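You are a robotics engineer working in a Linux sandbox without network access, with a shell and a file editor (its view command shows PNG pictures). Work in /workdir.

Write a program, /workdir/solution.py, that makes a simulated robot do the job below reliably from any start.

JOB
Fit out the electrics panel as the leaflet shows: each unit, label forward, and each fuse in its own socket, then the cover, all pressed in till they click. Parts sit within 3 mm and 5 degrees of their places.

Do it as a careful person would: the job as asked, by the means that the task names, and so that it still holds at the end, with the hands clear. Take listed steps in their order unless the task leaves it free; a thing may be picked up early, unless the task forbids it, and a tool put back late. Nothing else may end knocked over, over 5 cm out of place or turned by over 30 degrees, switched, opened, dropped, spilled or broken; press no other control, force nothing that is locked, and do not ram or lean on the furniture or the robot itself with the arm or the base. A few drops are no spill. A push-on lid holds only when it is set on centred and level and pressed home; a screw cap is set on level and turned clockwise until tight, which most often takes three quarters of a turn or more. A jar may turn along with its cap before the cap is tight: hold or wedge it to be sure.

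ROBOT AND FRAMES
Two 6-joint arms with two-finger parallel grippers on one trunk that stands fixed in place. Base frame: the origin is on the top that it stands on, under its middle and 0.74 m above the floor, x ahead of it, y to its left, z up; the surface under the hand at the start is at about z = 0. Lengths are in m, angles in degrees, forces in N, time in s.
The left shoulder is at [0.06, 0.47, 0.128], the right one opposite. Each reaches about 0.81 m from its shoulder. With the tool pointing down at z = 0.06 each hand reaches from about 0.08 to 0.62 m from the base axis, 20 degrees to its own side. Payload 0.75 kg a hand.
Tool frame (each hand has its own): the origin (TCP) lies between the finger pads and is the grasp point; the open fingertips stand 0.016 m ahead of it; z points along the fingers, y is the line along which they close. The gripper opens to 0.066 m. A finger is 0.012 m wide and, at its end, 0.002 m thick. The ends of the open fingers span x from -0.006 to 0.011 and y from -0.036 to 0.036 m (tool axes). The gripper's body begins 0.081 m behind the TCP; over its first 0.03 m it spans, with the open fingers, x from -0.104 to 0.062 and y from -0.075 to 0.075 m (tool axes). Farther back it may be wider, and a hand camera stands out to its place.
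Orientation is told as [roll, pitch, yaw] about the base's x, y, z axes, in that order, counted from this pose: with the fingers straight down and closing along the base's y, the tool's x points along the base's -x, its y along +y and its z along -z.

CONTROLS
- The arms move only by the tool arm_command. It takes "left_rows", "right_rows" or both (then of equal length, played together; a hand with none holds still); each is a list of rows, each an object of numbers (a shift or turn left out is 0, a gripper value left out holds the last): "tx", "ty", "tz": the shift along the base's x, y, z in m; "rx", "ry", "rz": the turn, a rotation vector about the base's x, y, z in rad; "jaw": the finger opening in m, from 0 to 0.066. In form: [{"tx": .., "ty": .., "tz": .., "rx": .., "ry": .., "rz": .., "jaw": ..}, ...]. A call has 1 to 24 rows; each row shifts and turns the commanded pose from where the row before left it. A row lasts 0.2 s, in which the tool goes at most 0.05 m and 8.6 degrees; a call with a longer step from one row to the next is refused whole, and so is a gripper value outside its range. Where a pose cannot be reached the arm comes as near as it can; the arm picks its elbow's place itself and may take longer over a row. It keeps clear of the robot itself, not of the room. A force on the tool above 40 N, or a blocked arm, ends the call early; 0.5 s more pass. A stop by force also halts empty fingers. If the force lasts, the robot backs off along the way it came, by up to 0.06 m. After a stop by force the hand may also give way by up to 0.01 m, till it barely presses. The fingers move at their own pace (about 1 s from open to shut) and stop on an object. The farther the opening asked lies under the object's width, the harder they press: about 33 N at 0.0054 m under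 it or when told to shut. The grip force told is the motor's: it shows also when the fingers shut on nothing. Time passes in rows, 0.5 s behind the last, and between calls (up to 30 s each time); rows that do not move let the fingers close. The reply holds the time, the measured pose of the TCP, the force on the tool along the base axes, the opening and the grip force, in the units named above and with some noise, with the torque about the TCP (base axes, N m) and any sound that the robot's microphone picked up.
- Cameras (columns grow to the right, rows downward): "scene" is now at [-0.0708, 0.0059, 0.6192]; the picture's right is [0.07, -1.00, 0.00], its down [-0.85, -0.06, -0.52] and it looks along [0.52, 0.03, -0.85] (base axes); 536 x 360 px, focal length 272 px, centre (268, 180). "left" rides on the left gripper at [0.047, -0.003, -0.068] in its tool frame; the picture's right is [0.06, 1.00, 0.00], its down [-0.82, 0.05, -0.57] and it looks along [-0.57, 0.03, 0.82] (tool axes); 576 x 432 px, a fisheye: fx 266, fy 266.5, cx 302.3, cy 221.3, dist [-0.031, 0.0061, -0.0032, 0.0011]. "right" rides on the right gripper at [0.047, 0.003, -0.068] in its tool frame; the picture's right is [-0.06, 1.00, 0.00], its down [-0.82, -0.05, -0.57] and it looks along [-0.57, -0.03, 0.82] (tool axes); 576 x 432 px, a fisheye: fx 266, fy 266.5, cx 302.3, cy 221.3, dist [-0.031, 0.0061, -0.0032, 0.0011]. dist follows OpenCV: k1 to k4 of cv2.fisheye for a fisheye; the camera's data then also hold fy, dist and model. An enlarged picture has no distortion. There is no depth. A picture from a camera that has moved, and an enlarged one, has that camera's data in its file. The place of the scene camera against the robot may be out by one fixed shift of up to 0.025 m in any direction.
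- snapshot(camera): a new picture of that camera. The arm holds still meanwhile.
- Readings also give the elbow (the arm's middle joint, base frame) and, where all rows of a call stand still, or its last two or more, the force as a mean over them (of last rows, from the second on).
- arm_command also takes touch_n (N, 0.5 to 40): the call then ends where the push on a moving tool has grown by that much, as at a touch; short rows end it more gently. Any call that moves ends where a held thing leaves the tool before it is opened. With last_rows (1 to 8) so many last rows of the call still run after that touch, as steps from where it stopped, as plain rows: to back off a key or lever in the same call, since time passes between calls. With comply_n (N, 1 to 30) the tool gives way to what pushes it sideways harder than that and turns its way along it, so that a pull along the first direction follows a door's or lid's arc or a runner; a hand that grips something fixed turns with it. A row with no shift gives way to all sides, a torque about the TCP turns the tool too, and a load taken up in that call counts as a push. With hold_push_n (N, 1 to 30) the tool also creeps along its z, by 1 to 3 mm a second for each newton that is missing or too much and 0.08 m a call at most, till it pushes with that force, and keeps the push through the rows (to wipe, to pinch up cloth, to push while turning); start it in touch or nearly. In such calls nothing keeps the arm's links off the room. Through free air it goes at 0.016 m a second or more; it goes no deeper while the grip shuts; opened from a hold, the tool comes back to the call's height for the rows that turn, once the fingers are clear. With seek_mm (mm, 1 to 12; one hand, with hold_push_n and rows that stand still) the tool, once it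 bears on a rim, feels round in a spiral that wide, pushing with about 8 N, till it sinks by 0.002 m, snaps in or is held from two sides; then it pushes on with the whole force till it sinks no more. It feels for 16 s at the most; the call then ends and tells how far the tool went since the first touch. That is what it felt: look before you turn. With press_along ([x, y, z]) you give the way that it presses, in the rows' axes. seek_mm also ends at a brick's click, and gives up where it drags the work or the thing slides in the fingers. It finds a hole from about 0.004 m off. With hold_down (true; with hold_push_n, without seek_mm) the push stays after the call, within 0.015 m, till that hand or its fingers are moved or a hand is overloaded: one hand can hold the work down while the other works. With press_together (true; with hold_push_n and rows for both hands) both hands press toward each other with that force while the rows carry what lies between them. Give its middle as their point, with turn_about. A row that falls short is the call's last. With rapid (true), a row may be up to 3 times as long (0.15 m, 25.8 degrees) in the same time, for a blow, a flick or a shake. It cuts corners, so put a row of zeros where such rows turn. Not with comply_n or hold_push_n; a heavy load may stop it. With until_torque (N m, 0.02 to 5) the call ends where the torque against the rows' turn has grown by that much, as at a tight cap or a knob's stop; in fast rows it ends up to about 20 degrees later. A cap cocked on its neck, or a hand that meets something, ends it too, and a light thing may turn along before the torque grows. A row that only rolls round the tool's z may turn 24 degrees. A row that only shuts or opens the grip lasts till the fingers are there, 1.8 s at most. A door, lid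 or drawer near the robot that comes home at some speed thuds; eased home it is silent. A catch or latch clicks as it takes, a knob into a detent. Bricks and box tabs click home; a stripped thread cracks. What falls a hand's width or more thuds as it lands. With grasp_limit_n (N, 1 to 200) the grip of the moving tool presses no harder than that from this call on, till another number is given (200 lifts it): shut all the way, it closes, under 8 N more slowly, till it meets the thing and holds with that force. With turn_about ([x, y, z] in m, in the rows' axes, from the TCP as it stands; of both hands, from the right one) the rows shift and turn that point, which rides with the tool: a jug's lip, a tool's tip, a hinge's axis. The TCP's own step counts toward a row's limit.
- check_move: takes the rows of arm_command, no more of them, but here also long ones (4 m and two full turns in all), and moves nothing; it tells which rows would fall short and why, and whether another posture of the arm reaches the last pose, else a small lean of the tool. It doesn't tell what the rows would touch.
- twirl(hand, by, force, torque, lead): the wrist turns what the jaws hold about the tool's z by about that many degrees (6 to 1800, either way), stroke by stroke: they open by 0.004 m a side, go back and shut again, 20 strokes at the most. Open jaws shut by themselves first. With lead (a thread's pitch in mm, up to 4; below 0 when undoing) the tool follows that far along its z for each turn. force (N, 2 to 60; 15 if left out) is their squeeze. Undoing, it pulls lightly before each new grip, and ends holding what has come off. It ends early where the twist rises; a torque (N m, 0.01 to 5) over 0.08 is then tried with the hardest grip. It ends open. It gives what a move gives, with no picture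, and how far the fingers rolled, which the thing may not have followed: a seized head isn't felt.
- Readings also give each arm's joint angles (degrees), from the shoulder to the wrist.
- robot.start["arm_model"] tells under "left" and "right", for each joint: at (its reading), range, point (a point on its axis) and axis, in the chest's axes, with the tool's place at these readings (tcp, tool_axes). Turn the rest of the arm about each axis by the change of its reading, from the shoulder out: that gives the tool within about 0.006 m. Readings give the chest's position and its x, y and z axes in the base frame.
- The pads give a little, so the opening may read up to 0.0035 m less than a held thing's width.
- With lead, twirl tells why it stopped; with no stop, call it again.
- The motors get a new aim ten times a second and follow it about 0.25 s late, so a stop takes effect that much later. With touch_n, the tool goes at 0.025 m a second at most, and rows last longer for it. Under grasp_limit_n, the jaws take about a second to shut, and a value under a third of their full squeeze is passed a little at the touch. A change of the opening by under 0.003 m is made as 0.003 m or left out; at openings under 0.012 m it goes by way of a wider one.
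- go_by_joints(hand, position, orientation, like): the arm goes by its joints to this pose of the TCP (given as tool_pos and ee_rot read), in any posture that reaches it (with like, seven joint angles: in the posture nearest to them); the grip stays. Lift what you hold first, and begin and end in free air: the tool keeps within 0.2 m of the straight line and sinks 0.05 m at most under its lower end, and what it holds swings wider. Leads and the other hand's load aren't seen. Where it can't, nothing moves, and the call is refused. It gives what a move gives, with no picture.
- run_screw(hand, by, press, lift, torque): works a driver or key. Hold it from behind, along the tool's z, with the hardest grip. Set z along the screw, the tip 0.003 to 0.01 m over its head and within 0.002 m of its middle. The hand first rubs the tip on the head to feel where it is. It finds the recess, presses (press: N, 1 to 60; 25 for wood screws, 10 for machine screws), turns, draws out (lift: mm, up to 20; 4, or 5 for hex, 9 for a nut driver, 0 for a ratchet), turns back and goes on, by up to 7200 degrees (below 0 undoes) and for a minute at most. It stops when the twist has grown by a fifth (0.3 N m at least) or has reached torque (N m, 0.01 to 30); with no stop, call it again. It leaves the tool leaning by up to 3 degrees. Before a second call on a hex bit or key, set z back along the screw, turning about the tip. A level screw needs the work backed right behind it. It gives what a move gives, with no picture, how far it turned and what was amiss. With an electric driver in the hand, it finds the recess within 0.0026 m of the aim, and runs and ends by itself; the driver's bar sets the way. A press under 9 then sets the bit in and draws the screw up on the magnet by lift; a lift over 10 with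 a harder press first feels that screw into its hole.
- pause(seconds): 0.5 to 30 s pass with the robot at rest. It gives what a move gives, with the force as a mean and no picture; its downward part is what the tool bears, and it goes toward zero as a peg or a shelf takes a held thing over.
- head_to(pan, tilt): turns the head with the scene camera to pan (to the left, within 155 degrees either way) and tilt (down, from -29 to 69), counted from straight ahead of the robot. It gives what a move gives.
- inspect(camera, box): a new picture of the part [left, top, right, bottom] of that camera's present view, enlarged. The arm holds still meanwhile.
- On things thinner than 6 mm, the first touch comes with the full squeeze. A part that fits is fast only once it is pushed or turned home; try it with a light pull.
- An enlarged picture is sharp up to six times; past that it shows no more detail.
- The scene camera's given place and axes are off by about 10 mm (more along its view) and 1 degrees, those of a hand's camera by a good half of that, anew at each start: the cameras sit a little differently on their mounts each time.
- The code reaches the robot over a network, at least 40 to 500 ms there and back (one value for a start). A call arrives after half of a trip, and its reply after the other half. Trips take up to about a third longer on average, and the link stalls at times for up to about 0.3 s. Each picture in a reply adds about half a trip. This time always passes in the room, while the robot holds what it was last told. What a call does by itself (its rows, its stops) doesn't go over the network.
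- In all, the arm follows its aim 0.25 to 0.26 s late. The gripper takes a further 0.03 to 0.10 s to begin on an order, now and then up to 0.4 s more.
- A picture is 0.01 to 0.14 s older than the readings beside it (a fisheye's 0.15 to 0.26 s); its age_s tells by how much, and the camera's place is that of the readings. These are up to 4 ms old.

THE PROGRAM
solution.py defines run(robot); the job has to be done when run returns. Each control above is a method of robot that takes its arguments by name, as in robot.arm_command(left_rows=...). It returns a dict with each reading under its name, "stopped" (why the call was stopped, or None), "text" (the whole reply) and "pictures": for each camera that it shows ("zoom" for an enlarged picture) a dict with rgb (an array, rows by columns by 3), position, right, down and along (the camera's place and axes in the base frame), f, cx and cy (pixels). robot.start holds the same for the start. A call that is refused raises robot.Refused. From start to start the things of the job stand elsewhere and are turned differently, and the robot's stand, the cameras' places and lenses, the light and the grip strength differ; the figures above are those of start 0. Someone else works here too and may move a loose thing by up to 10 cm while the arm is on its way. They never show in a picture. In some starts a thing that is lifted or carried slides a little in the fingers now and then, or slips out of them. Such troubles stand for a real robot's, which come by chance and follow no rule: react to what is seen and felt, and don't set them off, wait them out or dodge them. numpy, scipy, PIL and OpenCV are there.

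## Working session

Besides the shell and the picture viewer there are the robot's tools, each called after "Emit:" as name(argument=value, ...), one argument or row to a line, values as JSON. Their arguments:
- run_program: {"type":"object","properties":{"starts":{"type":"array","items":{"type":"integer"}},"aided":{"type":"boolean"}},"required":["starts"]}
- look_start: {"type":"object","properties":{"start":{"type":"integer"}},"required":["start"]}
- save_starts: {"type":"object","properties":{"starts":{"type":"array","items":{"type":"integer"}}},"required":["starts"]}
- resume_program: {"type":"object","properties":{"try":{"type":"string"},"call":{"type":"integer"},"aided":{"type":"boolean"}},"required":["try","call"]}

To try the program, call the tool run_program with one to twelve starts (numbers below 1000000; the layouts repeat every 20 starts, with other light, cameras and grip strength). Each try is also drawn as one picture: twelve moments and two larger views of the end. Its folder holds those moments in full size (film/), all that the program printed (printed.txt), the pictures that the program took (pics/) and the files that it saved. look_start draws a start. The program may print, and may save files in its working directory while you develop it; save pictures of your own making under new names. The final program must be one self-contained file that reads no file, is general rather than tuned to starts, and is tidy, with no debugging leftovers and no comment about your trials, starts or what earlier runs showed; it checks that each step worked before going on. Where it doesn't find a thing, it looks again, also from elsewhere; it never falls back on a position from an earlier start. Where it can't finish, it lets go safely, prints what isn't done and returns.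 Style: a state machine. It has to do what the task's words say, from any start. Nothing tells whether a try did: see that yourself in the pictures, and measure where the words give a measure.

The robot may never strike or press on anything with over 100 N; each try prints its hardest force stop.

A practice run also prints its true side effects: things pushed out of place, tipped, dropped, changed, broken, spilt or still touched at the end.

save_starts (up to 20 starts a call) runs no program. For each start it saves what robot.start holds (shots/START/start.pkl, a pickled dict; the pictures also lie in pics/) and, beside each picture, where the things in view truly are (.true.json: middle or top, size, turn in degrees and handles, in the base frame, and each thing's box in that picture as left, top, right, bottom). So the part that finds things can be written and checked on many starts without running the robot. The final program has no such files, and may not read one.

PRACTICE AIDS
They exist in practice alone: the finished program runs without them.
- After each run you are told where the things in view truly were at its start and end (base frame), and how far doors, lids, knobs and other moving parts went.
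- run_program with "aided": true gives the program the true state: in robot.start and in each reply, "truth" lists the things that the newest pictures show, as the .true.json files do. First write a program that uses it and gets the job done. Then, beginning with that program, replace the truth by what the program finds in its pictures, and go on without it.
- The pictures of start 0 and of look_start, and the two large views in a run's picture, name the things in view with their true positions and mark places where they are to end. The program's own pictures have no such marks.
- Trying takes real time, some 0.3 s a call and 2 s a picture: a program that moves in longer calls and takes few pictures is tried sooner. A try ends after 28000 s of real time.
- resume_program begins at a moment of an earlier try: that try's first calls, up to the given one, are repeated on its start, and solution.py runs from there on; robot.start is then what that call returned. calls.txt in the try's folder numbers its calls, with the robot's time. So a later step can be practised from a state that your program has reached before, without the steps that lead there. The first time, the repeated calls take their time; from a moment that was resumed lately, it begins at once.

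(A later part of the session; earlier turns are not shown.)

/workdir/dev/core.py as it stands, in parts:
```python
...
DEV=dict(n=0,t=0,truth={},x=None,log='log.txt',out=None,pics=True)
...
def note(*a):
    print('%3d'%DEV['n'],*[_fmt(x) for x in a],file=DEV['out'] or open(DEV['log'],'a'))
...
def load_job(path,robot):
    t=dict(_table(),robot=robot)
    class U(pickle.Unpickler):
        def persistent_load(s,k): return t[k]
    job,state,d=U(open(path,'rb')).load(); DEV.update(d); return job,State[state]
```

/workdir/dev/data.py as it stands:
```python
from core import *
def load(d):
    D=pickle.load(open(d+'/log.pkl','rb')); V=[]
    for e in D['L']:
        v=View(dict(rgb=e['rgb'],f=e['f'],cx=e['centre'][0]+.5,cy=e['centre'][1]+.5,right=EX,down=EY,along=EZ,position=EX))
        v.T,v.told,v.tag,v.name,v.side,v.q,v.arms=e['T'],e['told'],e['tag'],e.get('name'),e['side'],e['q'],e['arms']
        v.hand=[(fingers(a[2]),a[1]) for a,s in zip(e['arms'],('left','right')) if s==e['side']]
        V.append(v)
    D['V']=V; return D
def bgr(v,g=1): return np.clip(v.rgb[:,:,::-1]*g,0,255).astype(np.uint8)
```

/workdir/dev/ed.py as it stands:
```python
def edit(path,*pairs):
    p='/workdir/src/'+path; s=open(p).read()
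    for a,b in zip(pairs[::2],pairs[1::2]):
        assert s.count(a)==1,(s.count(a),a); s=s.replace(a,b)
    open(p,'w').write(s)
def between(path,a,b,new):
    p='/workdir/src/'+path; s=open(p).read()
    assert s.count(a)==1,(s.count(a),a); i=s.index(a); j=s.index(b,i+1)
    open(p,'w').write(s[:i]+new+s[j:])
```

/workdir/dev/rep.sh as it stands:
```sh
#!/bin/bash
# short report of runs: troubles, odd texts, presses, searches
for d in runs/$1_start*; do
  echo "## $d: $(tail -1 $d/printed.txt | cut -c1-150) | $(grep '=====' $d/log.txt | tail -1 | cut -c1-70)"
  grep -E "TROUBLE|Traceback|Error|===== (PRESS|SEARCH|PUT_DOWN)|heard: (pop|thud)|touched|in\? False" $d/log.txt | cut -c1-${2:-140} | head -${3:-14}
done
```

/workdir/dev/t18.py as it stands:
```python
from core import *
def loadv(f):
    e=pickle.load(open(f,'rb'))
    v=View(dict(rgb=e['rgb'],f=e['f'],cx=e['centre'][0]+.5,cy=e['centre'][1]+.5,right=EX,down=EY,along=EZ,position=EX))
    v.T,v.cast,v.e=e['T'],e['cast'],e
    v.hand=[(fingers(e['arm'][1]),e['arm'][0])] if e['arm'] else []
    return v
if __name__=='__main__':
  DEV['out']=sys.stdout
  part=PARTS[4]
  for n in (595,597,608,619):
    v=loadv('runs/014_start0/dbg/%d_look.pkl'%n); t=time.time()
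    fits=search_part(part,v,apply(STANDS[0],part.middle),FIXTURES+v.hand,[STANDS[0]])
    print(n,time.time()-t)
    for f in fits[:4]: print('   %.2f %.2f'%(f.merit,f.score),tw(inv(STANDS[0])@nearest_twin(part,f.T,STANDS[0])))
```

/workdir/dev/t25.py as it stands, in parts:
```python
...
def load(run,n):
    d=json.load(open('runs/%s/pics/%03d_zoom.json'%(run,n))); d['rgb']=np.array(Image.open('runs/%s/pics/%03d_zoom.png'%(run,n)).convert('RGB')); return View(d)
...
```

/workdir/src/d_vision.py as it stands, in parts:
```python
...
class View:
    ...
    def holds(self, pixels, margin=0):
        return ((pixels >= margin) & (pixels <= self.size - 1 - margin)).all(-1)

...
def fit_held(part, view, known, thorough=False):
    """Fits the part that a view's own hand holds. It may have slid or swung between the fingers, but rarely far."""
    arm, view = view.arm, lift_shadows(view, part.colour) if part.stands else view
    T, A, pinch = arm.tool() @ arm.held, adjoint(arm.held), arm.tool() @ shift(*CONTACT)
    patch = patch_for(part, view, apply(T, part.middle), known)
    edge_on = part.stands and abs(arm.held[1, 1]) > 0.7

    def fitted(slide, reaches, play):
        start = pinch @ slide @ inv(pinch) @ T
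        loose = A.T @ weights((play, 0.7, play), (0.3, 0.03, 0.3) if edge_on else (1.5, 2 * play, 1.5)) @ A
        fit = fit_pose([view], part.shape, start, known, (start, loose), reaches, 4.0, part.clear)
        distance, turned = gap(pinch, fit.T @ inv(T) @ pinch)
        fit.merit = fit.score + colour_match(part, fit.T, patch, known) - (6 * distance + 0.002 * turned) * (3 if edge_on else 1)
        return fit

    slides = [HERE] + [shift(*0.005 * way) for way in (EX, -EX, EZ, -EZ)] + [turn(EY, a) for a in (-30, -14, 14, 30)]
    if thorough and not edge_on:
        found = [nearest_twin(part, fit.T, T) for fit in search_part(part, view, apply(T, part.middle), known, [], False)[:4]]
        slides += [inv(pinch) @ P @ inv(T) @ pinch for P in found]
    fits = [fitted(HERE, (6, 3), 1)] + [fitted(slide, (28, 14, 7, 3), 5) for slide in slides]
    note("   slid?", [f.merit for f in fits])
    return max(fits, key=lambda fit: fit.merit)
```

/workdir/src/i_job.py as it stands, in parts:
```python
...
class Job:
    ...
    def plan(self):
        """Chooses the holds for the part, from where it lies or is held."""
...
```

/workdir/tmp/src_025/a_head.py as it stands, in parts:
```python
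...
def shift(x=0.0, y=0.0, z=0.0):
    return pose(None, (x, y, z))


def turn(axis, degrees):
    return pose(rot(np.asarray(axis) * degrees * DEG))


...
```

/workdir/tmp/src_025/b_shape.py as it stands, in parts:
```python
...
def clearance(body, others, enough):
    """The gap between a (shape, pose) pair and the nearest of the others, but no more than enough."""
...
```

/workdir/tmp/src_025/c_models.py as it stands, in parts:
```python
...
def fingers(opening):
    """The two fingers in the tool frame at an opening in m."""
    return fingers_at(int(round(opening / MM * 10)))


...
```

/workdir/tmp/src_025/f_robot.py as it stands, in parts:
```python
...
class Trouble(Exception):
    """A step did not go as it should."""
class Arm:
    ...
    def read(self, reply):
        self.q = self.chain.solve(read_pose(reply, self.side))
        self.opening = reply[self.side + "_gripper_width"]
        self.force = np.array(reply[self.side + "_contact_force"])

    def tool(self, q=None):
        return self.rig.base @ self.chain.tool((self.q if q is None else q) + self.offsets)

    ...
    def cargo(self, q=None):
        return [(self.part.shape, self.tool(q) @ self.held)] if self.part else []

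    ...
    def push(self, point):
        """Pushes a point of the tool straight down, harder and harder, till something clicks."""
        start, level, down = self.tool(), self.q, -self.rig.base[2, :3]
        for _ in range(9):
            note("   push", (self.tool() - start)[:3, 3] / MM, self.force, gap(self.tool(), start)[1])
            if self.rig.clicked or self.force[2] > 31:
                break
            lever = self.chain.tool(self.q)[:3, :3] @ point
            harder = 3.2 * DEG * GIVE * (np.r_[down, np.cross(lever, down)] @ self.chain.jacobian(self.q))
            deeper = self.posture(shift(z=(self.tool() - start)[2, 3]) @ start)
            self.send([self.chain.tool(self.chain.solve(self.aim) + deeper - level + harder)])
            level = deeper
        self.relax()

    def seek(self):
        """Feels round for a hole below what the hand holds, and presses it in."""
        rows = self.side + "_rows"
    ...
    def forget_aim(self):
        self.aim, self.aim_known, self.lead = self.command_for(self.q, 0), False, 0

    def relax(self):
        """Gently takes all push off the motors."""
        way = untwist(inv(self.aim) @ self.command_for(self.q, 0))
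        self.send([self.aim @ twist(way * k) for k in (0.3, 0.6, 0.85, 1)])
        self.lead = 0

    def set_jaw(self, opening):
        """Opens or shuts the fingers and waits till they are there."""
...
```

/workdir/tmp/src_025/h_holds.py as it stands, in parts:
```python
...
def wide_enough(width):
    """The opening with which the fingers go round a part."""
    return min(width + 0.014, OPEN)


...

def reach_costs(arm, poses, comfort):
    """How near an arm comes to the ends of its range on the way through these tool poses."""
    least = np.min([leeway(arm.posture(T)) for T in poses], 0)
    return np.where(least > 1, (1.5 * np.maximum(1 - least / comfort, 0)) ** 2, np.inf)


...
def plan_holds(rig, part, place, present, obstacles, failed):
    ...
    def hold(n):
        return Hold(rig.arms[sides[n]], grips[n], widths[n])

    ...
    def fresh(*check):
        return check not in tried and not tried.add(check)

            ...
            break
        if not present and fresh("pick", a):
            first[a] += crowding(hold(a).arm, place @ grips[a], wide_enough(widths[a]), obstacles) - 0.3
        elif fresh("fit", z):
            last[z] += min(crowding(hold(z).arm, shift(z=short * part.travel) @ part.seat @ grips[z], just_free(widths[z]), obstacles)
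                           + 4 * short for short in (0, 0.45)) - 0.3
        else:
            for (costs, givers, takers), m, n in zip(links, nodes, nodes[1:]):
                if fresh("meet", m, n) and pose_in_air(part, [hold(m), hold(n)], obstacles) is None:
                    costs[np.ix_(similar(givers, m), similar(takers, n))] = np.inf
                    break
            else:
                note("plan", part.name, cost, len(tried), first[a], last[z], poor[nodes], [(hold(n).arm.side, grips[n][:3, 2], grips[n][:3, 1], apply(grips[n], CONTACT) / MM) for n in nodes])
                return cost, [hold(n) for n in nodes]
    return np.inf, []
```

View /workdir/tmp/m.jpg

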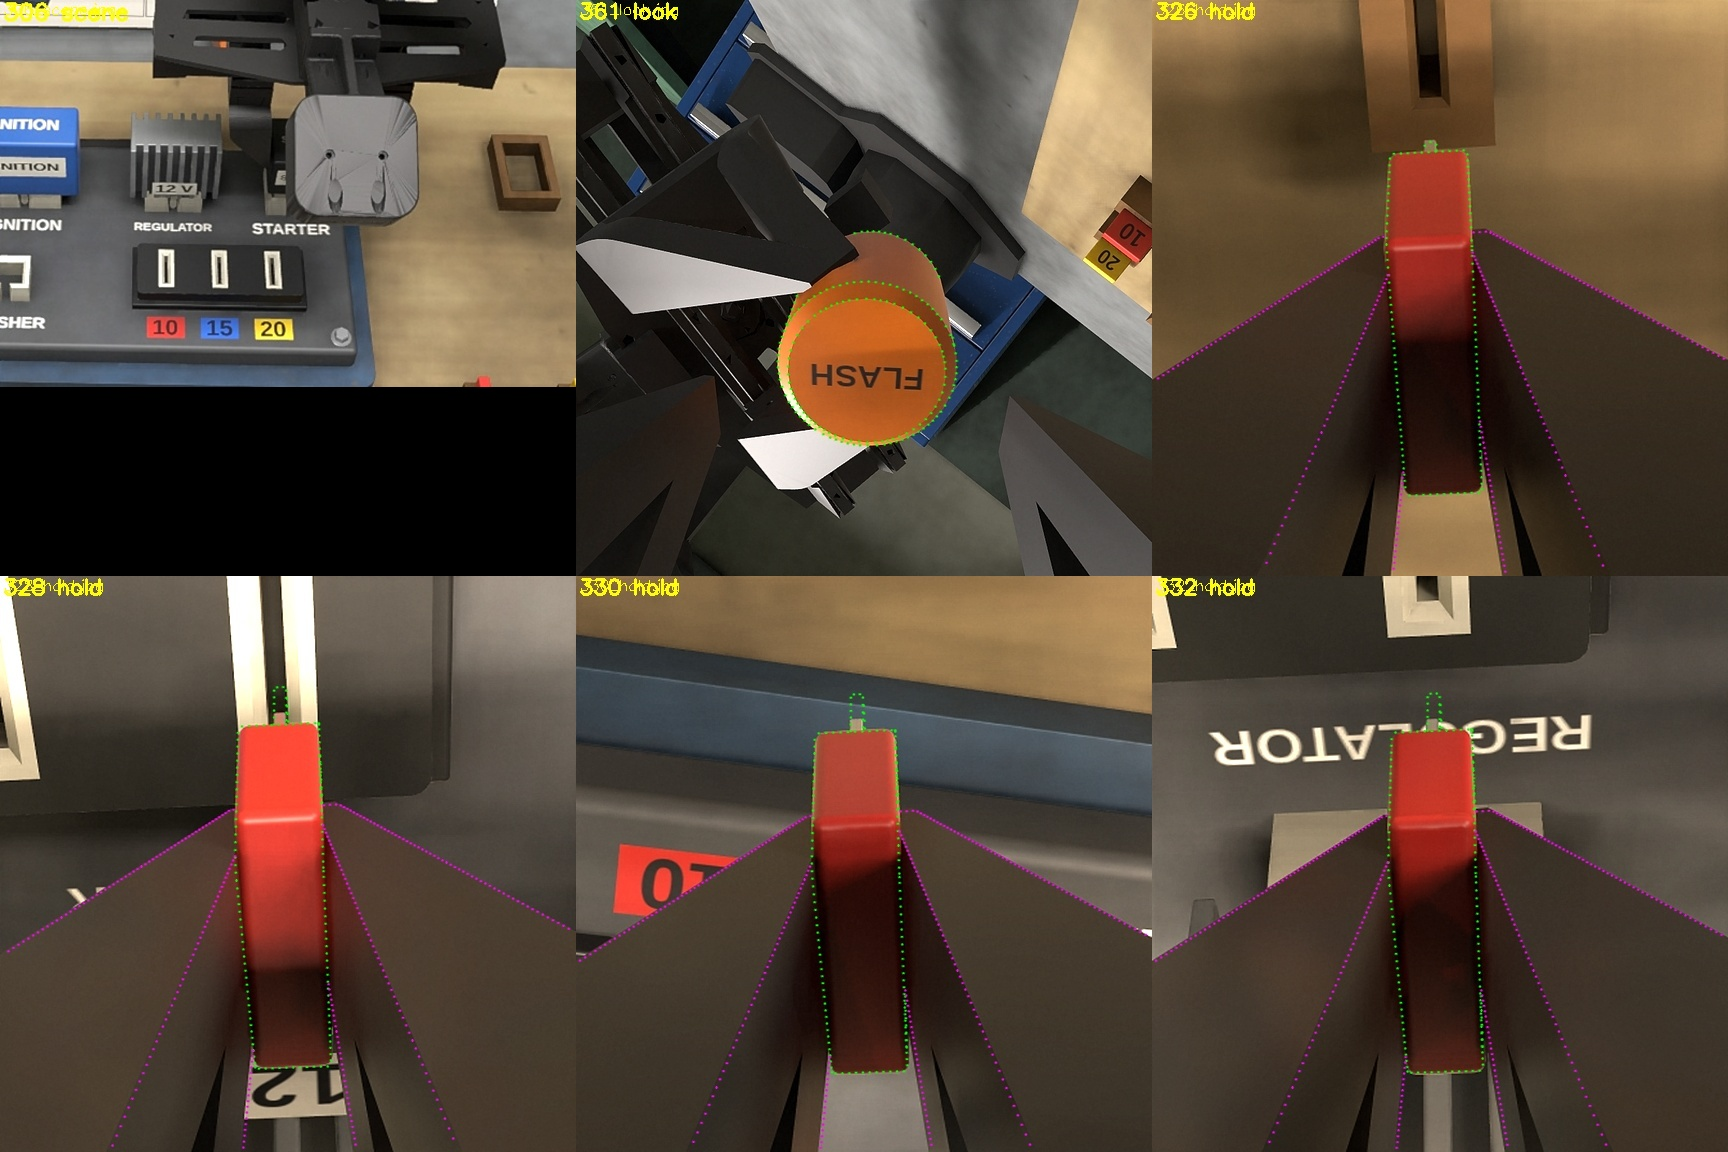

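```bash
cd /workdir; export OMP_NUM_THREADS=1; cat > dev/t35.py <<'E'
from t18 import *
import glob
DEV['out']=open('/dev/null','w')
class R: pass
rows=[]
for run in sorted(sum((glob.glob('runs/%s*_start*'%r) for r in sys.argv[1:]),[])):
    L=open(run+'/log.txt').read().split('\n'); st=''
    for a in L:
        w=a.split()
        if '=====' in a: st=w[2]; n=int(w[0])
        if st=='HAND_OVER' and len(w)>2 and w[1]=='grasp':
            job,s=load_job('%s/ckpt/%03d.pkl'%(run,n),R()); g,t=job.holds[:2]
            c=min(clearance((fingers(o),t.grip@shift(z=-b)),[(fingers(g.width-0.001),g.grip)],0.02) for o,b in ((t.width-0.001,0),(t.width+0.006,0),(wide_enough(t.width),0),(wide_enough(t.width),0.01)))
            rows.append((c/MM,run[5:],w[0],job.part.name,float(w[3])-float(w[4]),' '.join(w[5:])))
for r in sorted(rows)[:14]: print('%.1f %s %s %s %.1f %s'%r)
print(len(rows),np.sort([r[4] for r in rows])[-8:])
E
python dev/t35.py 022 025 026; python - <<'E'
import glob,re
out=[]
for run in sorted(glob.glob('/workdir/runs/02[56]_start*')):
    p=[];name=''
    for l in open(run+'/log.txt'):
        if '=====' in l: name=l.split()[3]; p=[]; sought=False
        if ' sought ' in l: sought=True
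        if '   push ' in l: p.append([float(x) for x in re.findall(r'\[(.*?)\]',l)[1].split()])
        if ' in? ' in l: out.append('%s:%s%d/%.0f/%.0f%s'%(name[:3],'s'*sought,len(p),p and (p[0][0]**2+p[0][1]**2)**.5 or 0,p and p[-1][2] or 0,'' if 'True' in l else '!!'))
print(' '.join(sorted(out)))
E
```

```text
-0.1 025_start6 91 ignition unit -1.0 [0.72 -0.98 0.46 -0.95 0.12 0.08]
0.3 026_start8 370 flasher relay 3.4 [-0.98 -1.71 -1.16 0.47 -0.67 0.17]
0.4 026_start7 145 voltage regulator -0.5 [0.72 -0.23 -0.33 -0.36 -0.83 -0.30]
0.7 025_start15 282 flasher relay -1.5 [-0.08 0.05 -0.11 -0.09 0.02 -0.13]
1.4 026_start2 492 fuse cover 3.4 [0.29 0.27 1.36 0.36 0.16 0.38]
1.4 026_start2 333 flasher relay -1.4 [-0.72 0.23 -1.25 0.32 -0.29 0.13]
2.3 025_start16 257 starter relay -1.0 [0.30 0.31 1.22 -0.38 0.43 -0.63]
2.5 025_start6 241 starter relay -1.1 [-0.76 0.76 0.25 0.57 -0.07 -0.21]
2.7 026_start5 221 starter relay -1.4 [-0.56 0.46 0.06 -0.34 -0.02 -0.32]
2.8 026_start2 266 starter relay -1.1 [0.89 -0.10 0.03 -0.22 -0.22 -0.06]
3.0 022_start1 205 starter relay -1.3 [-1.21 0.44 0.30 0.24 -0.17 0.46]
3.1 025_start15 216 starter relay -1.1 [-0.02 -0.56 0.53 0.39 -0.18 0.16]
3.1 022_start4 198 starter relay -1.1 [0.39 0.27 0.94 0.53 0.70 0.28]
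3.2 026_start7 210 starter relay -1.2 [0.48 0.16 1.07 -0.17 0.15 -0.20]
57 [-0.8 -0.7 -0.6 -0.5 -0.4 -0.4  3.4  3.4]
blu:s0/0/0 blu:s0/0/0 blu:s0/0/0 blu:s0/0/0 blu:s0/0/0 blu:s0/0/0 blu:s0/0/0 blu:s0/0/0 blu:s0/0/0 blu:s0/0/0 blu:s0/0/0 fla:5/0/12 fla:6/1/14 fla:6/1/15 fla:6/1/16 fla:6/1/17 fla:6/2/16 fla:6/2/19 fla:6/3/16 fla:6/3/18 fla:6/4/19 fla:7/3/21 fus:3/8/16 fus:4/1/10 fus:5/1/21 fus:6/0/16 fus:6/2/24 fus:6/6/16 fus:6/9/14 fus:7/11/25 fus:s0/0/0 fus:s0/0/0 fus:s0/0/0 ign:5/1/14 ign:5/2/20 ign:5/3/21 ign:5/3/22 ign:6/1/21 ign:6/2/17 ign:6/3/19 ign:7/3/23 ign:7/7/18 ign:9/15/18!! ign:s0/0/0 ign:s9/5/25 red:s0/0/0 red:s0/0/0 red:s0/0/0 red:s0/0/0 red:s0/0/0 red:s0/0/0 red:s0/0/0 red:s0/0/0 red:s0/0/0 red:s0/0/0 red:s9/1/22!! sta:5/2/20 sta:5/3/16 sta:6/2/12 sta:6/2/17 sta:6/2/18 sta:6/3/16 sta:6/3/19 sta:6/4/15 sta:7/3/19 sta:7/5/21 sta:9/20/6!! sta:s0/0/0 vol:6/1/16 vol:6/3/15 vol:6/3/16 vol:6/7/16 vol:6/9/19 vol:7/2/25 vol:7/3/18 vol:7/3/19 vol:8/3/26 vol:9/11/18 vol:9/13/11!! vol:9/9/19 yel:s0/0/0 yel:s0/0/0 yel:s0/0/0 yel:s0/0/0 yel:s0/0/0 yel:s0/0/0 yel:s0/0/0 yel:s0/0/0 yel:s0/0/0 yel:s0/0/0 yel:s0/0/0
```

```bash
cd /workdir/dev; grep -h -B22 -A12 "in? False" ../runs/02[56]*/log.txt | grep -A34 -B3 "sought" | grep -v "slid?" | cut -c1-190 | head -50; python - <<'E'
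from ed import *
edit('d_vision.py','''+ [turn(EY, a) for a in (-30, -14, 14, 30)]''','''+ [turn(EY, a) for a in (-30, 30) + (-14, 14) * (not edge_on)]''',
'''    slides = [HERE] + [shift(*0.005 * way) for way in (EX, -EX, EZ, -EZ)] + [turn(EY, a) for a in (-30, 30) + (-14, 14) * (not edge_on)]
''','''    slides = [HERE] + [shift(*0.005 * way) for way in (EX, -EX, EZ, -EZ)]
    slides += [turn(EY, a) for a in ((-30, 30) if edge_on else (-30, -14, 14, 30))]
''')
edit('f_robot.py','''        start, level, down = self.tool(), self.q, -self.rig.base[2, :3]
        for _ in range(9):
''','''        self.relax()
        start, level, down = self.tool(), self.q, -self.rig.base[2, :3]
        for _ in range(14):
''')
edit('h_holds.py','''def reach_costs(''','''def finger_cost(giver, taker):
    """The cost of how near a taker's fingers come to a giver's while they close on the part."""
    room = min(clearance((fingers(opening), taker.grip), [(fingers(giver.width), giver.grip)], 0.0045)
               for opening in (taker.width, wide_enough(taker.width)))
    return ((0.0045 - room) / 0.0015) ** 2 if room > 0.0005 else np.inf


def reach_costs(''','''                if fresh("meet", m, n) and''','''                if fresh("touch", m, n):
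                    costs[np.ix_(givers == m, takers == n)] += finger_cost(hold(m), hold(n)) - 0.2
                    break
                if fresh("meet", m, n) and''')
E
cd ..; cat dev/t16.py
```

```text
338    creep 1 [-0.67 0.44 -1.11] [-0.75 0.19 -2.04]
339    creep 2 [-0.56 1.05 -0.31] [-1.15 1.11 -2.05]
340    TEXT stopped in row 2 (right hand): it sank and bears again, or is held from two sides; the commanded pose is now the measured one
340    sought [-1.10 -0.50 3.70] (the right tool went since the first touch: [-0.005, -0.0005, -0.0033])
340    push [0.00 0.00 0.00] [-1.10 -0.50 3.70] 0.00
341    push [-0.00 -0.10 -0.00] [0.00 0.10 3.50] 0.10
342    push [-0.01 -0.11 -0.03] [0.70 0.20 6.40] 0.19
343    push [-0.01 -0.11 0.07] [-0.40 -0.60 8.20] 0.19
344    push [-0.01 -0.21 0.07] [-1.00 -3.00 9.30] 0.19
345    push [0.09 -0.21 0.08] [0.20 -2.60 11] 0.14
346    push [0.09 -0.21 0.08] [-1.10 -2.60 13] 0.14
347    push [0.09 -0.21 0.08] [0.50 1.60 22] 0.14
348    push [0.09 -0.21 0.07] [-0.20 0.20 22] 0.19
350    in? False [-3.64 0.40 3.69 2.83 -1.32 0.75]
351    truth  red fuse est-true [-0.76 -0.31 1.13] tilt 3.0/15 yaw 0.7/-90 true-seat [-2.50 0.00 2.75]
353 ===== CHECK red fuse 849.80 real 1066
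355 check red fuse 0.68 36.00 [-0.02 -0.12 -3.14 0.61 -0.10 -1.13]
355    truth  red fuse est-true [2.46 -0.22 -5.89] tilt 0.6/15 yaw -1.1/-90 true-seat [-2.50 0.00 2.75]
355 ===== PRESS red fuse 855.10 real 1069
357 seat 0.78 758.00 [0.51 0.06 0.50 -0.14 -0.01 -0.02]
359    creep -2 [-0.11 1.77 1.49] [-0.19 2.28 1.34]
360    creep -1 [-0.16 1.30 -1.56] [-0.34 3.09 -0.61]
361    creep 0 [-0.22 -1.64 -2.02] [-0.44 1.12 -2.32]
362    creep 1 [0.51 -1.24 0.17] [0.09 0.27 -1.61]
363    creep 2 [-0.71 -0.96 1.27] [-0.73 -0.37 -0.54]
363    push [0.00 0.00 0.00] [3.70 7.40 8.70] 0.00
--
 95    truth  ignition unit est-true [0.63 -0.44 -0.33] tilt 0.3/0 yaw 0.1/-90 true-seat [0.58 2.00 43]
 96 seat 0.71 669.60 [0.41 0.30 0.13 0.10 -0.03 0.02]
 96 align [0.82 1.47 43 0.16 0.01 0.13]
 98 hold left 0.29 0.56 305.60 23.10 [-0.37 -0.03 0.14 -0.11 0.75 -0.09]
 98    truth  ignition unit est-true [0.55 -0.35 -1.03] tilt 1.1/1 yaw 0.1/-90 true-seat [-2.42 2.00 20]
 99 seat 0.72 687.20 [0.06 0.18 -0.40 0.14 0.01 -0.03]
 99 align [-2.02 2.06 19 0.98 0.15 0.15]
100    creep 0 [-0.99 0.54 -4.24] [0.55 -0.80 -2.55]
101    creep 1 [-2.51 2.55 -4.21] [-1.50 1.31 -5.81]
102    creep 2 [-1.80 1.85 -0.01] [-2.71 2.62 -4.72]
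# planner on the true layouts
from data import *
import glob
from multiprocessing import Pool
class R: start=pickle.load(open('/workdir/shots/0/start.pkl','rb'))
def one(r):
    import io; DEV['out']=io.StringIO()
    D=load(r); rig=Rig(R); rig.base=D['W']
    for a in rig.arms: a.q=a.rest
    lf=D['truth'].get('electrics leaflet',dict(centre=(0.27-D['W'][0,3],0,0)))['centre']
    room=FIXTURES+[(LEAFLET,shift(lf[0]+D['W'][0,3]-0.09,lf[1]))]+[(s,rig.base) for s in TRUNK]
    places={}
    for part in PARTS:
        v=[v for v in D['V'] if v.tag=='szoom' and v.name==part.name][0]; balance(v,room[2:])
        T=search_part(part,v,apply(D['W'],D['truth'][part.name]['centre']),room)[0].T
        if part.clear and T[2,2]<-0.5: T=T@shift(*part.middle)@turn(EY,180)@shift(*-part.middle)
        places[part]=T
    out=[]
    for part in PARTS:
        t=time.time(); T=places.pop(part); obs=room+[(p.shape,P) for p,P in places.items()]
        c,h=min([plan_holds(rig,part,T@tw_,None,obs,[]) for tw_ in ([HERE] if part.keyed else part.twins)],key=lambda x:x[0])
        out.append('%.1f %s %.0fs'%(c,''.join(x.arm.side[0] for x in h),time.time()-t)); places[part]=part.seat
    print(r[-3:],' | '.join(out),flush=True)
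    return DEV['out'].getvalue()
runs=[r for r in sorted(glob.glob('/workdir/runs/01[23]_*')) if os.path.exists(r+'/log.pkl') and (len(sys.argv)<2 or r[-3:] in sys.argv)]
cv2.setNumThreads(1)
with Pool(2) as P: open('/workdir/tmp/o.txt','w').write('\n'.join(P.map(one,runs,1)))
```

```bash
cd /workdir; export OMP_NUM_THREADS=1 OPENBLAS_NUM_THREADS=1; time python dev/t16.py; grep plan tmp/o.txt | awk '{for(i=3;i<7;i++) if($i ~ /^-?[0-9]+\.[0-9]+$/){print $(i+1); break}}' | sort -n | tail -5 | tr '\n' ' '
```

```text
102 1.2 rl 1s | 1.7 lr 1s | 1.4 lr 0s | 2.3 rl 0s | -0.1 r 1s | 0.8 l 1s | -0.1 r 1s | 0.7 l 2s
101 1.2 rl 1s | 2.1 lr 1s | 1.4 lr 1s | 1.7 rl 0s | -0.1 r 1s | 1.0 l 2s | -0.0 r 1s | 0.4 l 1s
103 1.2 rl 1s | 1.2 lr 1s | 1.4 lr 0s | 7.8 rl 1s | -0.1 r 1s | 1.0 l 1s | -0.0 r 1s | 0.4 l 1s
105 1.2 rl 1s | 2.7 lr 1s | 1.3 lr 0s | 1.7 rl 0s | -0.0 r 1s | -0.1 l 1s | -0.0 r 1s | 1.7 r 3s
106 2.1 rl 1s | 1.9 lr 0s | 1.4 lr 0s | 2.0 rl 0s | -0.1 r 1s | 1.4 l 1s | -0.0 r 1s | 1.0 l 1s
107 2.1 rl 1s | 4.5 rl 2s | 1.4 lr 0s | 1.5 rl 0s | -0.1 r 1s | -0.1 l 1s | -0.0 r 1s | 0.4 l 1s
108 1.3 rl 1s | 1.2 lr 1s | 1.3 lr 1s | 2.3 rl 1s | -0.0 r 1s | -0.1 l 1s | -0.0 r 1s | 0.4 l 1s
109 1.2 rl 1s | 1.6 lr 0s | 2.7 rl 1s | 1.9 rl 0s | -0.1 r 1s | 0.9 l 1s | -0.0 r 1s | 0.4 l 1s
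110 1.3 rl 1s | 1.3 lr 1s | 1.4 lr 0s | 1.5 rl 0s | -0.1 r 1s | -0.1 l 1s | -0.0 r 1s | 0.9 l 2s
111 1.6 lr 1s | 1.3 lr 1s | 2.0 lr 0s | 2.8 rl 0s | -0.1 r 1s | -0.1 l 1s | -0.0 r 1s | 4.1 lr 2s
112 1.2 rl 1s | 1.3 rl 1s | 1.4 lr 0s | 2.5 rl 0s | -0.1 r 1s | 0.8 l 1s | -0.0 r 1s | 0.4 l 2s
100 1.4 rl 0s | 1.6 rl 1s | 1.6 lr 0s | 3.0 rl 0s | -0.0 r 1s | 1.4 l 1s | -0.0 r 1s | 1.0 l 1s
113 1.4 rl 1s | 1.3 lr 1s | 1.3 lr 0s | 1.5 rl 0s | -0.0 r 1s | 1.0 l 1s | -0.0 r 1s | 0.5 l 1s
114 1.2 rl 1s | 1.7 lr 0s | 1.4 lr 0s | 1.7 rl 1s | -0.1 r 1s | 1.0 l 1s | -0.0 r 1s | 0.5 l 1s
115 1.3 rl 1s | 1.2 lr 1s | 1.4 lr 0s | 6.6 rl 1s | -0.0 r 1s | 0.8 l 1s | -0.0 r 1s | 0.9 l 2s
116 2.7 lr 1s | 1.5 lr 1s | 2.1 lr 0s | 2.8 rl 1s | -0.1 r 1s | 1.4 l 1s | -0.0 r 1s | 1.0 l 1s
117 1.3 rl 1s | 1.3 lr 1s | 3.1 lr 1s | 1.6 rl 0s | -0.1 r 1s | -0.1 l 1s | -0.0 r 1s | 0.4 l 1s
118 1.2 rl 1s | 1.2 lr 1s | 2.2 lr 0s | 1.5 rl 0s | -0.0 r 1s | -0.0 l 1s | -0.0 r 1s | 0.4 l 1s
119 1.2 rl 0s | 1.5 lr 1s | 3.5 rl 1s | 1.8 rl 0s | -0.1 r 1s | 1.4 l 1s | -0.0 r 1s | 1.0 l 2s
103 115 140 188 221 
real	3m12.926s
user	6m2.088s
sys	0m2.737s
```

```bash
cd /workdir; cat > dev/cfg_drop.py <<'E'
def edit(job,state):
    seed=int(abs(sum(job.rig.robot.start['left_tool_pos']+job.rig.robot.start['right_tool_pos']))*1e4)+SEED
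    rs=np.random.default_rng(seed); plan={}
    for p in PARTS:
        if rs.random()<(P_FUSE if p.stands else P_OTHER): plan[p.name]=[0 if rs.random()<0.55 else int(rs.integers(1,2 if p.stands or p.clear else 4)),rs.uniform(0.45,1)]
    note('INJECT',str(plan))
    orig=Arm.follow
    def follow(self,postures,pace=1.0,jaw=None):
        e=self.part and plan.get(self.part.name)
        if e:
            e[0]-=1
            if e[0]<0:
                del plan[self.part.name]
                way=np.array([self.q]+list(postures)); k=e[1]*(len(way)-1); i=min(int(k),len(way)-2)
                orig(self,list(way[1:i+1])+[way[i]+(way[i+1]-way[i])*(k-i)],pace)
                note('INJECT drop',self.part.name,self.cargo()[0][1][:3,3]/MM)
                self.set_jaw(self.opening+0.012); self.set_jaw(0); self.forget_aim()
                raise Trouble('injected drop')
        return orig(self,postures,pace,jaw)
    Arm.follow=follow
E
(sed 's/SEED/0/; s/P_FUSE/0.75/; s/P_OTHER/0.2/' dev/cfg_drop.py) > tmp/cfg.py; python -c "
import pickle; s=pickle.load(open('shots/0/start.pkl','rb')); print(type(s['left_tool_pos']))"; sed -i 's/heard: (pop|thud)/INJECT|heard: (pop|thud)/' dev/rep.sh
```

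```text
<class 'list'>
```

Emit:
run_program(
  starts=[9,10,12,14,18,19,0],
  aided=true,
)

```text
start 9: the program ran to its end; ended at 912 s after 534 calls; force stops 0; side effects: none; picture: runs/027_start9/film.png
truly, at the start (base frame, m): ignition unit middle [0.317, -0.273, 0.026], turned 54.0 degrees; voltage regulator middle [0.265, 0.318, 0.02], turned -83.0 degrees; starter relay middle [0.46, 0.026, 0.014], turned -22.0 degrees; flasher relay middle [0.277, -0.198, 0.029], turned 163.0 degrees; red fuse middle [0.214, -0.16, 0.029], turned -90.0 degrees; blue fuse middle [0.279, 0.165, 0.029], turned -90.0 degrees; yellow fuse middle [0.214, -0.205, 0.029], turned -90.0 degrees; fuse cover middle [0.412, 0.214, 0.026], turned -67.0 degrees; electrics panel middle [0.295, 0.0, 0.034], turned -90.0 degrees; electrics board middle [0.294, 0.0, 0.014], turned -90.0 degrees
truly, at the end (base frame, m): ignition unit middle [0.324, 0.062, 0.069], turned -90.0 degrees; voltage regulator middle [0.324, -0.014, 0.067], turned -90.0 degrees; starter relay middle [0.324, -0.074, 0.061], turned -90.0 degrees; flasher relay middle [0.268, 0.068, 0.063], turned -90.0 degrees; red fuse middle [0.273, -0.01, 0.055], turned -90.0 degrees; blue fuse middle [0.273, -0.036, 0.055], turned -90.0 degrees; yellow fuse middle [0.272, -0.062, 0.055], turned -90.0 degrees; fuse cover middle [0.272, -0.036, 0.057], turned -90.0 degrees
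pick: injected drop
pick: injected drop
insert: injected drop
All parts are in.

start 10: the program ran to its end; ended at 1661 s after 876 calls; force stops 0; side effects: none; picture: runs/027_start10/film.png
truly, at the start (base frame, m): ignition unit middle [0.138, -0.026, 0.022], turned -62.0 degrees; voltage regulator middle [0.416, 0.257, 0.026], turned 94.0 degrees; starter relay middle [0.294, 0.287, 0.028], turned 89.0 degrees; flasher relay middle [0.395, -0.116, 0.029], turned -85.0 degrees; red fuse middle [0.214, -0.16, 0.029], turned -90.0 degrees; blue fuse middle [0.279, 0.165, 0.029], turned -90.0 degrees; yellow fuse middle [0.214, -0.205, 0.029], turned -90.0 degrees; fuse cover middle [0.145, 0.189, 0.024], turned 51.0 degrees; electrics panel middle [0.295, 0.0, 0.034], turned -90.0 degrees; electrics board middle [0.294, 0.0, 0.014], turned -90.0 degrees; electrics leaflet middle [0.572, -0.017, 0.133], turned -87.0 degrees
truly, at the end (base frame, m): ignition unit middle [0.324, 0.063, 0.069], turned -90.0 degrees; voltage regulator middle [0.324, -0.013, 0.067], turned -90.0 degrees; starter relay middle [0.324, -0.073, 0.061], turned -90.0 degrees; flasher relay middle [0.268, 0.069, 0.063], turned -90.0 degrees; red fuse middle [0.273, -0.009, 0.055], turned -90.0 degrees; blue fuse middle [0.181, -0.008, 0.017], turned -127.0 degrees; yellow fuse middle [0.273, -0.061, 0.055], turned -90.0 degrees; fuse cover middle [0.144, 0.19, 0.024], turned 52.0 degrees
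pick: injected drop
insert: the starter relay missed its socket
insert: the starter relay missed its socket
insert: the starter relay missed its socket
insert: the starter relay missed its socket
insert: injected drop
pick: the fingers missed the red fuse
pick: the fingers missed the red fuse
pick: the fingers missed the red fuse
pick: the fingers missed the red fuse
pick: no way to hold the red fuse
insert: injected drop
pick: the fingers missed the blue fuse
hand_over: the right camera doesn't find the blue fuse
hand_over: the left arm was stopped: stopped in row 1 (right hand): the held thing left the tool; the commanded pose is now the measured one
pick: no way to hold the blue fuse
pick: no way to hold the blue fuse
pick: no way to hold the blue fuse
pick: no way to hold the blue fuse
pick: injected drop
pick: no way to hold the blue fuse
pick: no way to hold the blue fuse
pick: no way to hold the blue fuse
pick: no way to hold the blue fuse
pick: no way to hold the blue fuse
pick: no way to hold the blue fuse
pick: no way to hold the blue fuse
pick: no way to hold the blue fuse
Not done: blue fuse, fuse cover

start 12: the program ran to its end; ended at 1451 s after 627 calls; force stops 0; side effects: none; picture: runs/027_start12/film.png
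truly, at the start (base frame, m): ignition unit middle [0.197, -0.294, 0.026], turned -46.0 degrees; voltage regulator middle [0.42, -0.051, 0.026], turned -138.0 degrees; starter relay middle [0.422, 0.086, 0.028], turned -56.0 degrees; flasher relay middle [0.385, -0.173, 0.029], turned -106.0 degrees; red fuse middle [0.214, -0.16, 0.029], turned -90.0 degrees; blue fuse middle [0.279, 0.165, 0.029], turned -90.0 degrees; yellow fuse middle [0.214, -0.205, 0.029], turned -90.0 degrees; fuse cover middle [0.19, 0.25, 0.026], turned -126.0 degrees; electrics panel middle [0.295, 0.0, 0.034], turned -90.0 degrees; electrics board middle [0.294, 0.0, 0.014], turned -90.0 degrees
truly, at the end (base frame, m): ignition unit middle [0.324, 0.062, 0.069], turned -90.0 degrees; voltage regulator middle [0.324, -0.014, 0.067], turned -90.0 degrees; starter relay middle [0.324, -0.074, 0.061], turned -90.0 degrees; flasher relay middle [0.268, 0.068, 0.063], turned -91.0 degrees; red fuse middle [0.209, -0.181, 0.017], turned 154.0 degrees; blue fuse middle [0.353, 0.255, 0.017], turned 90.0 degrees; yellow fuse middle [0.251, -0.131, 0.017], turned -82.0 degrees; fuse cover middle [0.19, 0.25, 0.026], turned -126.0 degrees
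inspect: the right arm was stopped: stopped in row 8 (right hand): the held thing left the tool; the commanded pose is now the measured one
pick: injected drop
pick: something is in the way of the right hand
pick: injected drop
pick: no way to hold the red fuse
pick: no way to hold the red fuse
pick: no way to hold the red fuse
pick: no way to hold the red fuse
pick: no way to hold the red fuse
pick: no way to hold the red fuse
pick: no way to hold the red fuse
insert: injected drop
pick: no way to hold the blue fuse
pick: no way to hold the blue fuse
pick: no way to hold the blue fuse
pick: no way to hold the blue fuse
pick: no way to hold the blue fuse
pick: no way to hold the blue fuse
hand_over: the fingers missed the blue fuse
insert: injected drop
pick: no way to hold the yellow fuse
pick: no way to hold the yellow fuse
pick: no way to hold the yellow fuse
pick: no way to hold the yellow fuse
pick: no way to hold the yellow fuse
pick: no way to hold the yellow fuse
pick: no way to hold the yellow fuse
pick: no way to hold the red fuse
pick: no way to hold the red fuse
pick: no way to hold the red fuse
pick: no way to hold the red fuse
pick: no way to hold the red fuse
pick: no way to hold the red fuse
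pick: no way to hold the red fuse
pick: no way to hold the red fuse
pick: no way to hold the blue fuse
pick: no way to hold the blue fuse
pick: no way to hold the blue fuse
pick: no way to hold the blue fuse
pick: no way to hold the blue fuse
pick: no way to hold the blue fuse
pick: no way to hold the blue fuse
pick: no way to hold the blue fuse
pick: no way to hold the yellow fuse
pick: no way to hold the yellow fuse
pick: no way to hold the yellow fuse
pick: no way to hold the yellow fuse
pick: no way to hold the yellow fuse
pick: no way to hold the yellow fuse
pick: no way to hold the yellow fuse
pick: no way to hold the yellow fuse
Not done: red fuse, blue fuse, yellow fuse, fuse cover

start 14: the program ran to its end; ended at 2019 s after 876 calls; force stops 0; side effects: none; picture: runs/027_start14/film.png
truly, at the start (base frame, m): ignition unit middle [0.278, -0.193, 0.026], turned -179.0 degrees; voltage regulator middle [0.332, 0.317, 0.02], turned -83.0 degrees; starter relay middle [0.419, 0.123, 0.028], turned 8.0 degrees; flasher relay middle [0.122, -0.091, 0.015], turned -178.0 degrees; red fuse middle [0.214, -0.16, 0.029], turned -90.0 degrees; blue fuse middle [0.279, 0.165, 0.029], turned -90.0 degrees; yellow fuse middle [0.214, -0.205, 0.029], turned -90.0 degrees; fuse cover middle [0.272, 0.315, 0.023], turned -73.0 degrees; electrics panel middle [0.295, 0.0, 0.034], turned -90.0 degrees; electrics board middle [0.294, 0.0, 0.014], turned -90.0 degrees; electrics leaflet middle [0.581, -0.028, 0.133], turned -90.0 degrees
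truly, at the end (base frame, m): ignition unit middle [0.324, 0.062, 0.069], turned -90.0 degrees; voltage regulator middle [0.324, -0.014, 0.067], turned -90.0 degrees; starter relay middle [0.324, -0.074, 0.061], turned -90.0 degrees; flasher relay middle [0.268, 0.068, 0.064], turned -90.0 degrees; red fuse middle [0.273, -0.01, 0.056], turned -91.0 degrees; blue fuse middle [0.273, -0.036, 0.055], turned 90.0 degrees; yellow fuse middle [0.258, -0.091, 0.043], turned 86.0 degrees; fuse cover middle [0.272, 0.315, 0.023], turned -73.0 degrees
insert: injected drop
pick: no way to hold the voltage regulator
pick: no way to hold the voltage regulator
pick: no way to hold the voltage regulator
pick: no way to hold the voltage regulator
pick: no way to hold the voltage regulator
check: the voltage regulator doesn't sit right
insert: the flasher relay has slid in the fingers
insert: injected drop
insert: injected drop
pick: the fingers missed the blue fuse
pick: the fingers missed the blue fuse
hand_over: something is in the way of the right hand
insert: the blue fuse has slid in the fingers
insert: injected drop
pick: no way to hold the yellow fuse
pick: no way to hold the yellow fuse
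pick: no way to hold the yellow fuse
pick: no way to hold the yellow fuse
pick: no way to hold the yellow fuse
pick: no way to hold the yellow fuse
pick: no way to hold the yellow fuse
pick: no way to hold the yellow fuse
pick: no way to hold the yellow fuse
pick: no way to hold the yellow fuse
pick: no way to hold the yellow fuse
pick: no way to hold the yellow fuse
pick: no way to hold the yellow fuse
pick: no way to hold the yellow fuse
pick: no way to hold the yellow fuse
Not done: yellow fuse, fuse cover

start 18: the program ran to its end; ended at 1030 s after 472 calls; force stops 0; side effects: none; picture: runs/027_start18/film.png
truly, at the start (base frame, m): ignition unit middle [0.169, -0.29, 0.026], turned 13.0 degrees; voltage regulator middle [0.168, 0.04, 0.026], turned 153.0 degrees; starter relay middle [0.291, 0.282, 0.028], turned 10.0 degrees; flasher relay middle [0.096, -0.153, 0.015], turned -175.0 degrees; red fuse middle [0.214, -0.16, 0.029], turned -90.0 degrees; blue fuse middle [0.279, 0.165, 0.029], turned -90.0 degrees; yellow fuse middle [0.214, -0.205, 0.029], turned -90.0 degrees; fuse cover middle [0.169, 0.161, 0.026], turned -86.0 degrees; electrics panel middle [0.295, 0.0, 0.034], turned -90.0 degrees; electrics board middle [0.294, 0.0, 0.014], turned -90.0 degrees; electrics leaflet middle [0.557, -0.11, 0.133], turned -89.0 degrees
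truly, at the end (base frame, m): ignition unit middle [0.324, 0.062, 0.069], turned -90.0 degrees; voltage regulator middle [0.324, -0.014, 0.067], turned -90.0 degrees; starter relay middle [0.324, -0.074, 0.061], turned -90.0 degrees; flasher relay middle [0.268, 0.068, 0.063], turned -90.0 degrees; red fuse middle [0.136, -0.054, 0.01], turned -91.0 degrees; blue fuse middle [0.272, -0.036, 0.055], turned -91.0 degrees; yellow fuse middle [0.273, -0.062, 0.055], turned -90.0 degrees; fuse cover middle [0.169, 0.161, 0.026], turned -86.0 degrees
insert: injected drop
pick: no way to hold the red fuse
pick: no way to hold the red fuse
pick: no way to hold the red fuse
pick: no way to hold the red fuse
pick: no way to hold the red fuse
pick: no way to hold the red fuse
pick: no way to hold the red fuse
pick: injected drop
pick: no way to hold the red fuse
pick: no way to hold the red fuse
pick: no way to hold the red fuse
pick: no way to hold the red fuse
pick: no way to hold the red fuse
pick: no way to hold the red fuse
pick: no way to hold the red fuse
pick: no way to hold the red fuse
Not done: red fuse, fuse cover

start 19: the program ran to its end; ended at 2969 s after 1505 calls; force stops 0; side effects: none; picture: runs/027_start19/film.png
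truly, at the start (base frame, m): ignition unit middle [0.463, -0.144, 0.026], turned 166.0 degrees; voltage regulator middle [0.217, 0.055, 0.026], turned 131.0 degrees; starter relay middle [0.46, -0.027, 0.028], turned 173.0 degrees; flasher relay middle [0.226, -0.1, 0.029], turned -50.0 degrees; red fuse middle [0.264, -0.16, 0.029], turned -90.0 degrees; blue fuse middle [0.329, 0.165, 0.029], turned -90.0 degrees; yellow fuse middle [0.264, -0.205, 0.029], turned -90.0 degrees; fuse cover middle [0.212, 0.172, 0.026], turned -99.0 degrees; electrics panel middle [0.345, 0.0, 0.034], turned -90.0 degrees; electrics board middle [0.344, 0.0, 0.014], turned -90.0 degrees; electrics leaflet middle [0.625, -0.008, 0.133], turned -89.0 degrees
truly, at the end (base frame, m): ignition unit middle [0.374, 0.062, 0.069], turned -90.0 degrees; voltage regulator middle [0.374, -0.014, 0.067], turned -90.0 degrees; starter relay middle [0.374, -0.074, 0.061], turned -90.0 degrees; flasher relay middle [0.318, 0.068, 0.063], turned -90.0 degrees; red fuse middle [0.323, -0.01, 0.055], turned -88.0 degrees; blue fuse middle [0.323, -0.036, 0.055], turned -90.0 degrees; yellow fuse middle [0.323, -0.062, 0.055], turned -90.0 degrees; fuse cover middle [0.322, -0.027, 0.06], turned -90.0 degrees
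insert: the voltage regulator has slid in the fingers
pick: injected drop
pick: injected drop
pick: injected drop
pick: the red fuse isn't where it seemed to be
pick: no way to hold the red fuse
pick: no way to hold the red fuse
pick: no way to hold the red fuse
pick: no way to hold the red fuse
pick: no way to hold the red fuse
pick: no way to hold the red fuse
pick: injected drop
pick: injected drop
pick: no way to hold the red fuse
pick: no way to hold the red fuse
pick: no way to hold the red fuse
pick: no way to hold the red fuse
pick: no way to hold the red fuse
insert: injected drop
pick: the fuse cover isn't where it seemed to be
pick: the fuse cover isn't where it seemed to be
pick: the fuse cover isn't where it seemed to be
pick: the fuse cover isn't where it seemed to be
pick: the fuse cover isn't where it seemed to be
pick: the fuse cover isn't where it seemed to be
pick: the fuse cover isn't where it seemed to be
pick: the fuse cover isn't where it was
pick: the fingers missed the fuse cover
pick: the fuse cover isn't where it seemed to be
pick: the fuse cover isn't where it seemed to be
pick: the fuse cover isn't where it seemed to be
pick: the fuse cover isn't where it seemed to be
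pick: the fuse cover isn't where it seemed to be
pick: the fuse cover isn't where it was
Not done: fuse cover

start 0: the program ran to its end; ended at 1483 s after 594 calls; force stops 0; side effects: none; picture: runs/027_start0/film.png
truly, at the start (base frame, m): ignition unit middle [0.422, -0.261, 0.026], turned 123.0 degrees; voltage regulator middle [0.215, -0.098, 0.026], turned 97.0 degrees; starter relay middle [0.207, 0.067, 0.028], turned -159.0 degrees; flasher relay middle [0.282, -0.262, 0.029], turned 155.0 degrees; red fuse middle [0.264, -0.16, 0.029], turned -90.0 degrees; blue fuse middle [0.329, 0.165, 0.029], turned -90.0 degrees; yellow fuse middle [0.264, -0.205, 0.029], turned -90.0 degrees; fuse cover middle [0.241, 0.252, 0.026], turned -76.0 degrees; electrics panel middle [0.345, 0.0, 0.034], turned -90.0 degrees; electrics board middle [0.344, 0.0, 0.014], turned -90.0 degrees; electrics leaflet middle [0.611, -0.107, 0.133], turned -90.0 degrees
truly, at the end (base frame, m): ignition unit middle [0.374, 0.062, 0.069], turned -90.0 degrees; voltage regulator middle [0.374, -0.014, 0.067], turned -90.0 degrees; starter relay middle [0.374, -0.074, 0.061], turned -90.0 degrees; flasher relay middle [0.318, 0.068, 0.063], turned -90.0 degrees; red fuse middle [0.243, -0.016, 0.017], turned -77.0 degrees; blue fuse middle [0.195, -0.022, 0.01], turned 3.0 degrees; yellow fuse middle [0.322, -0.057, 0.055], turned 82.0 degrees; fuse cover middle [0.241, 0.252, 0.026], turned -76.0 degrees
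pick: injected drop
inspect: injected drop
insert: injected drop
pick: no way to hold the red fuse
pick: no way to hold the red fuse
pick: no way to hold the red fuse
pick: no way to hold the red fuse
pick: no way to hold the red fuse
pick: no way to hold the red fuse
pick: no way to hold the red fuse
insert: injected drop
pick: no way to hold the blue fuse
pick: no way to hold the blue fuse
pick: no way to hold the blue fuse
pick: no way to hold the blue fuse
pick: no way to hold the blue fuse
pick: no way to hold the blue fuse
pick: no way to hold the blue fuse
insert: injected drop
pick: no way to hold the yellow fuse
pick: no way to hold the yellow fuse
pick: no way to hold the yellow fuse
pick: no way to hold the yellow fuse
pick: no way to hold the yellow fuse
pick: no way to hold the yellow fuse
pick: no way to hold the yellow fuse
pick: no way to hold the red fuse
pick: no way to hold the red fuse
pick: no way to hold the red fuse
pick: no way to hold the red fuse
pick: no way to hold the red fuse
pick: no way to hold the red fuse
pick: no way to hold the red fuse
pick: no way to hold the red fuse
pick: no way to hold the blue fuse
pick: no way to hold the blue fuse
pick: no way to hold the blue fuse
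pick: no way to hold the blue fuse
pick: no way to hold the blue fuse
pick: no way to hold the blue fuse
pick: no way to hold the blue fuse
pick: no way to hold the blue fuse
pick: no way to hold the yellow fuse
pick: no way to hold the yellow fuse
pick: no way to hold the yellow fuse
pick: no way to hold the yellow fuse
pick: no way to hold the yellow fuse
pick: no way to hold the yellow fuse
pick: no way to hold the yellow fuse
pick: no way to hold the yellow fuse
Not done: red fuse, blue fuse, yellow fuse, fuse cover
```

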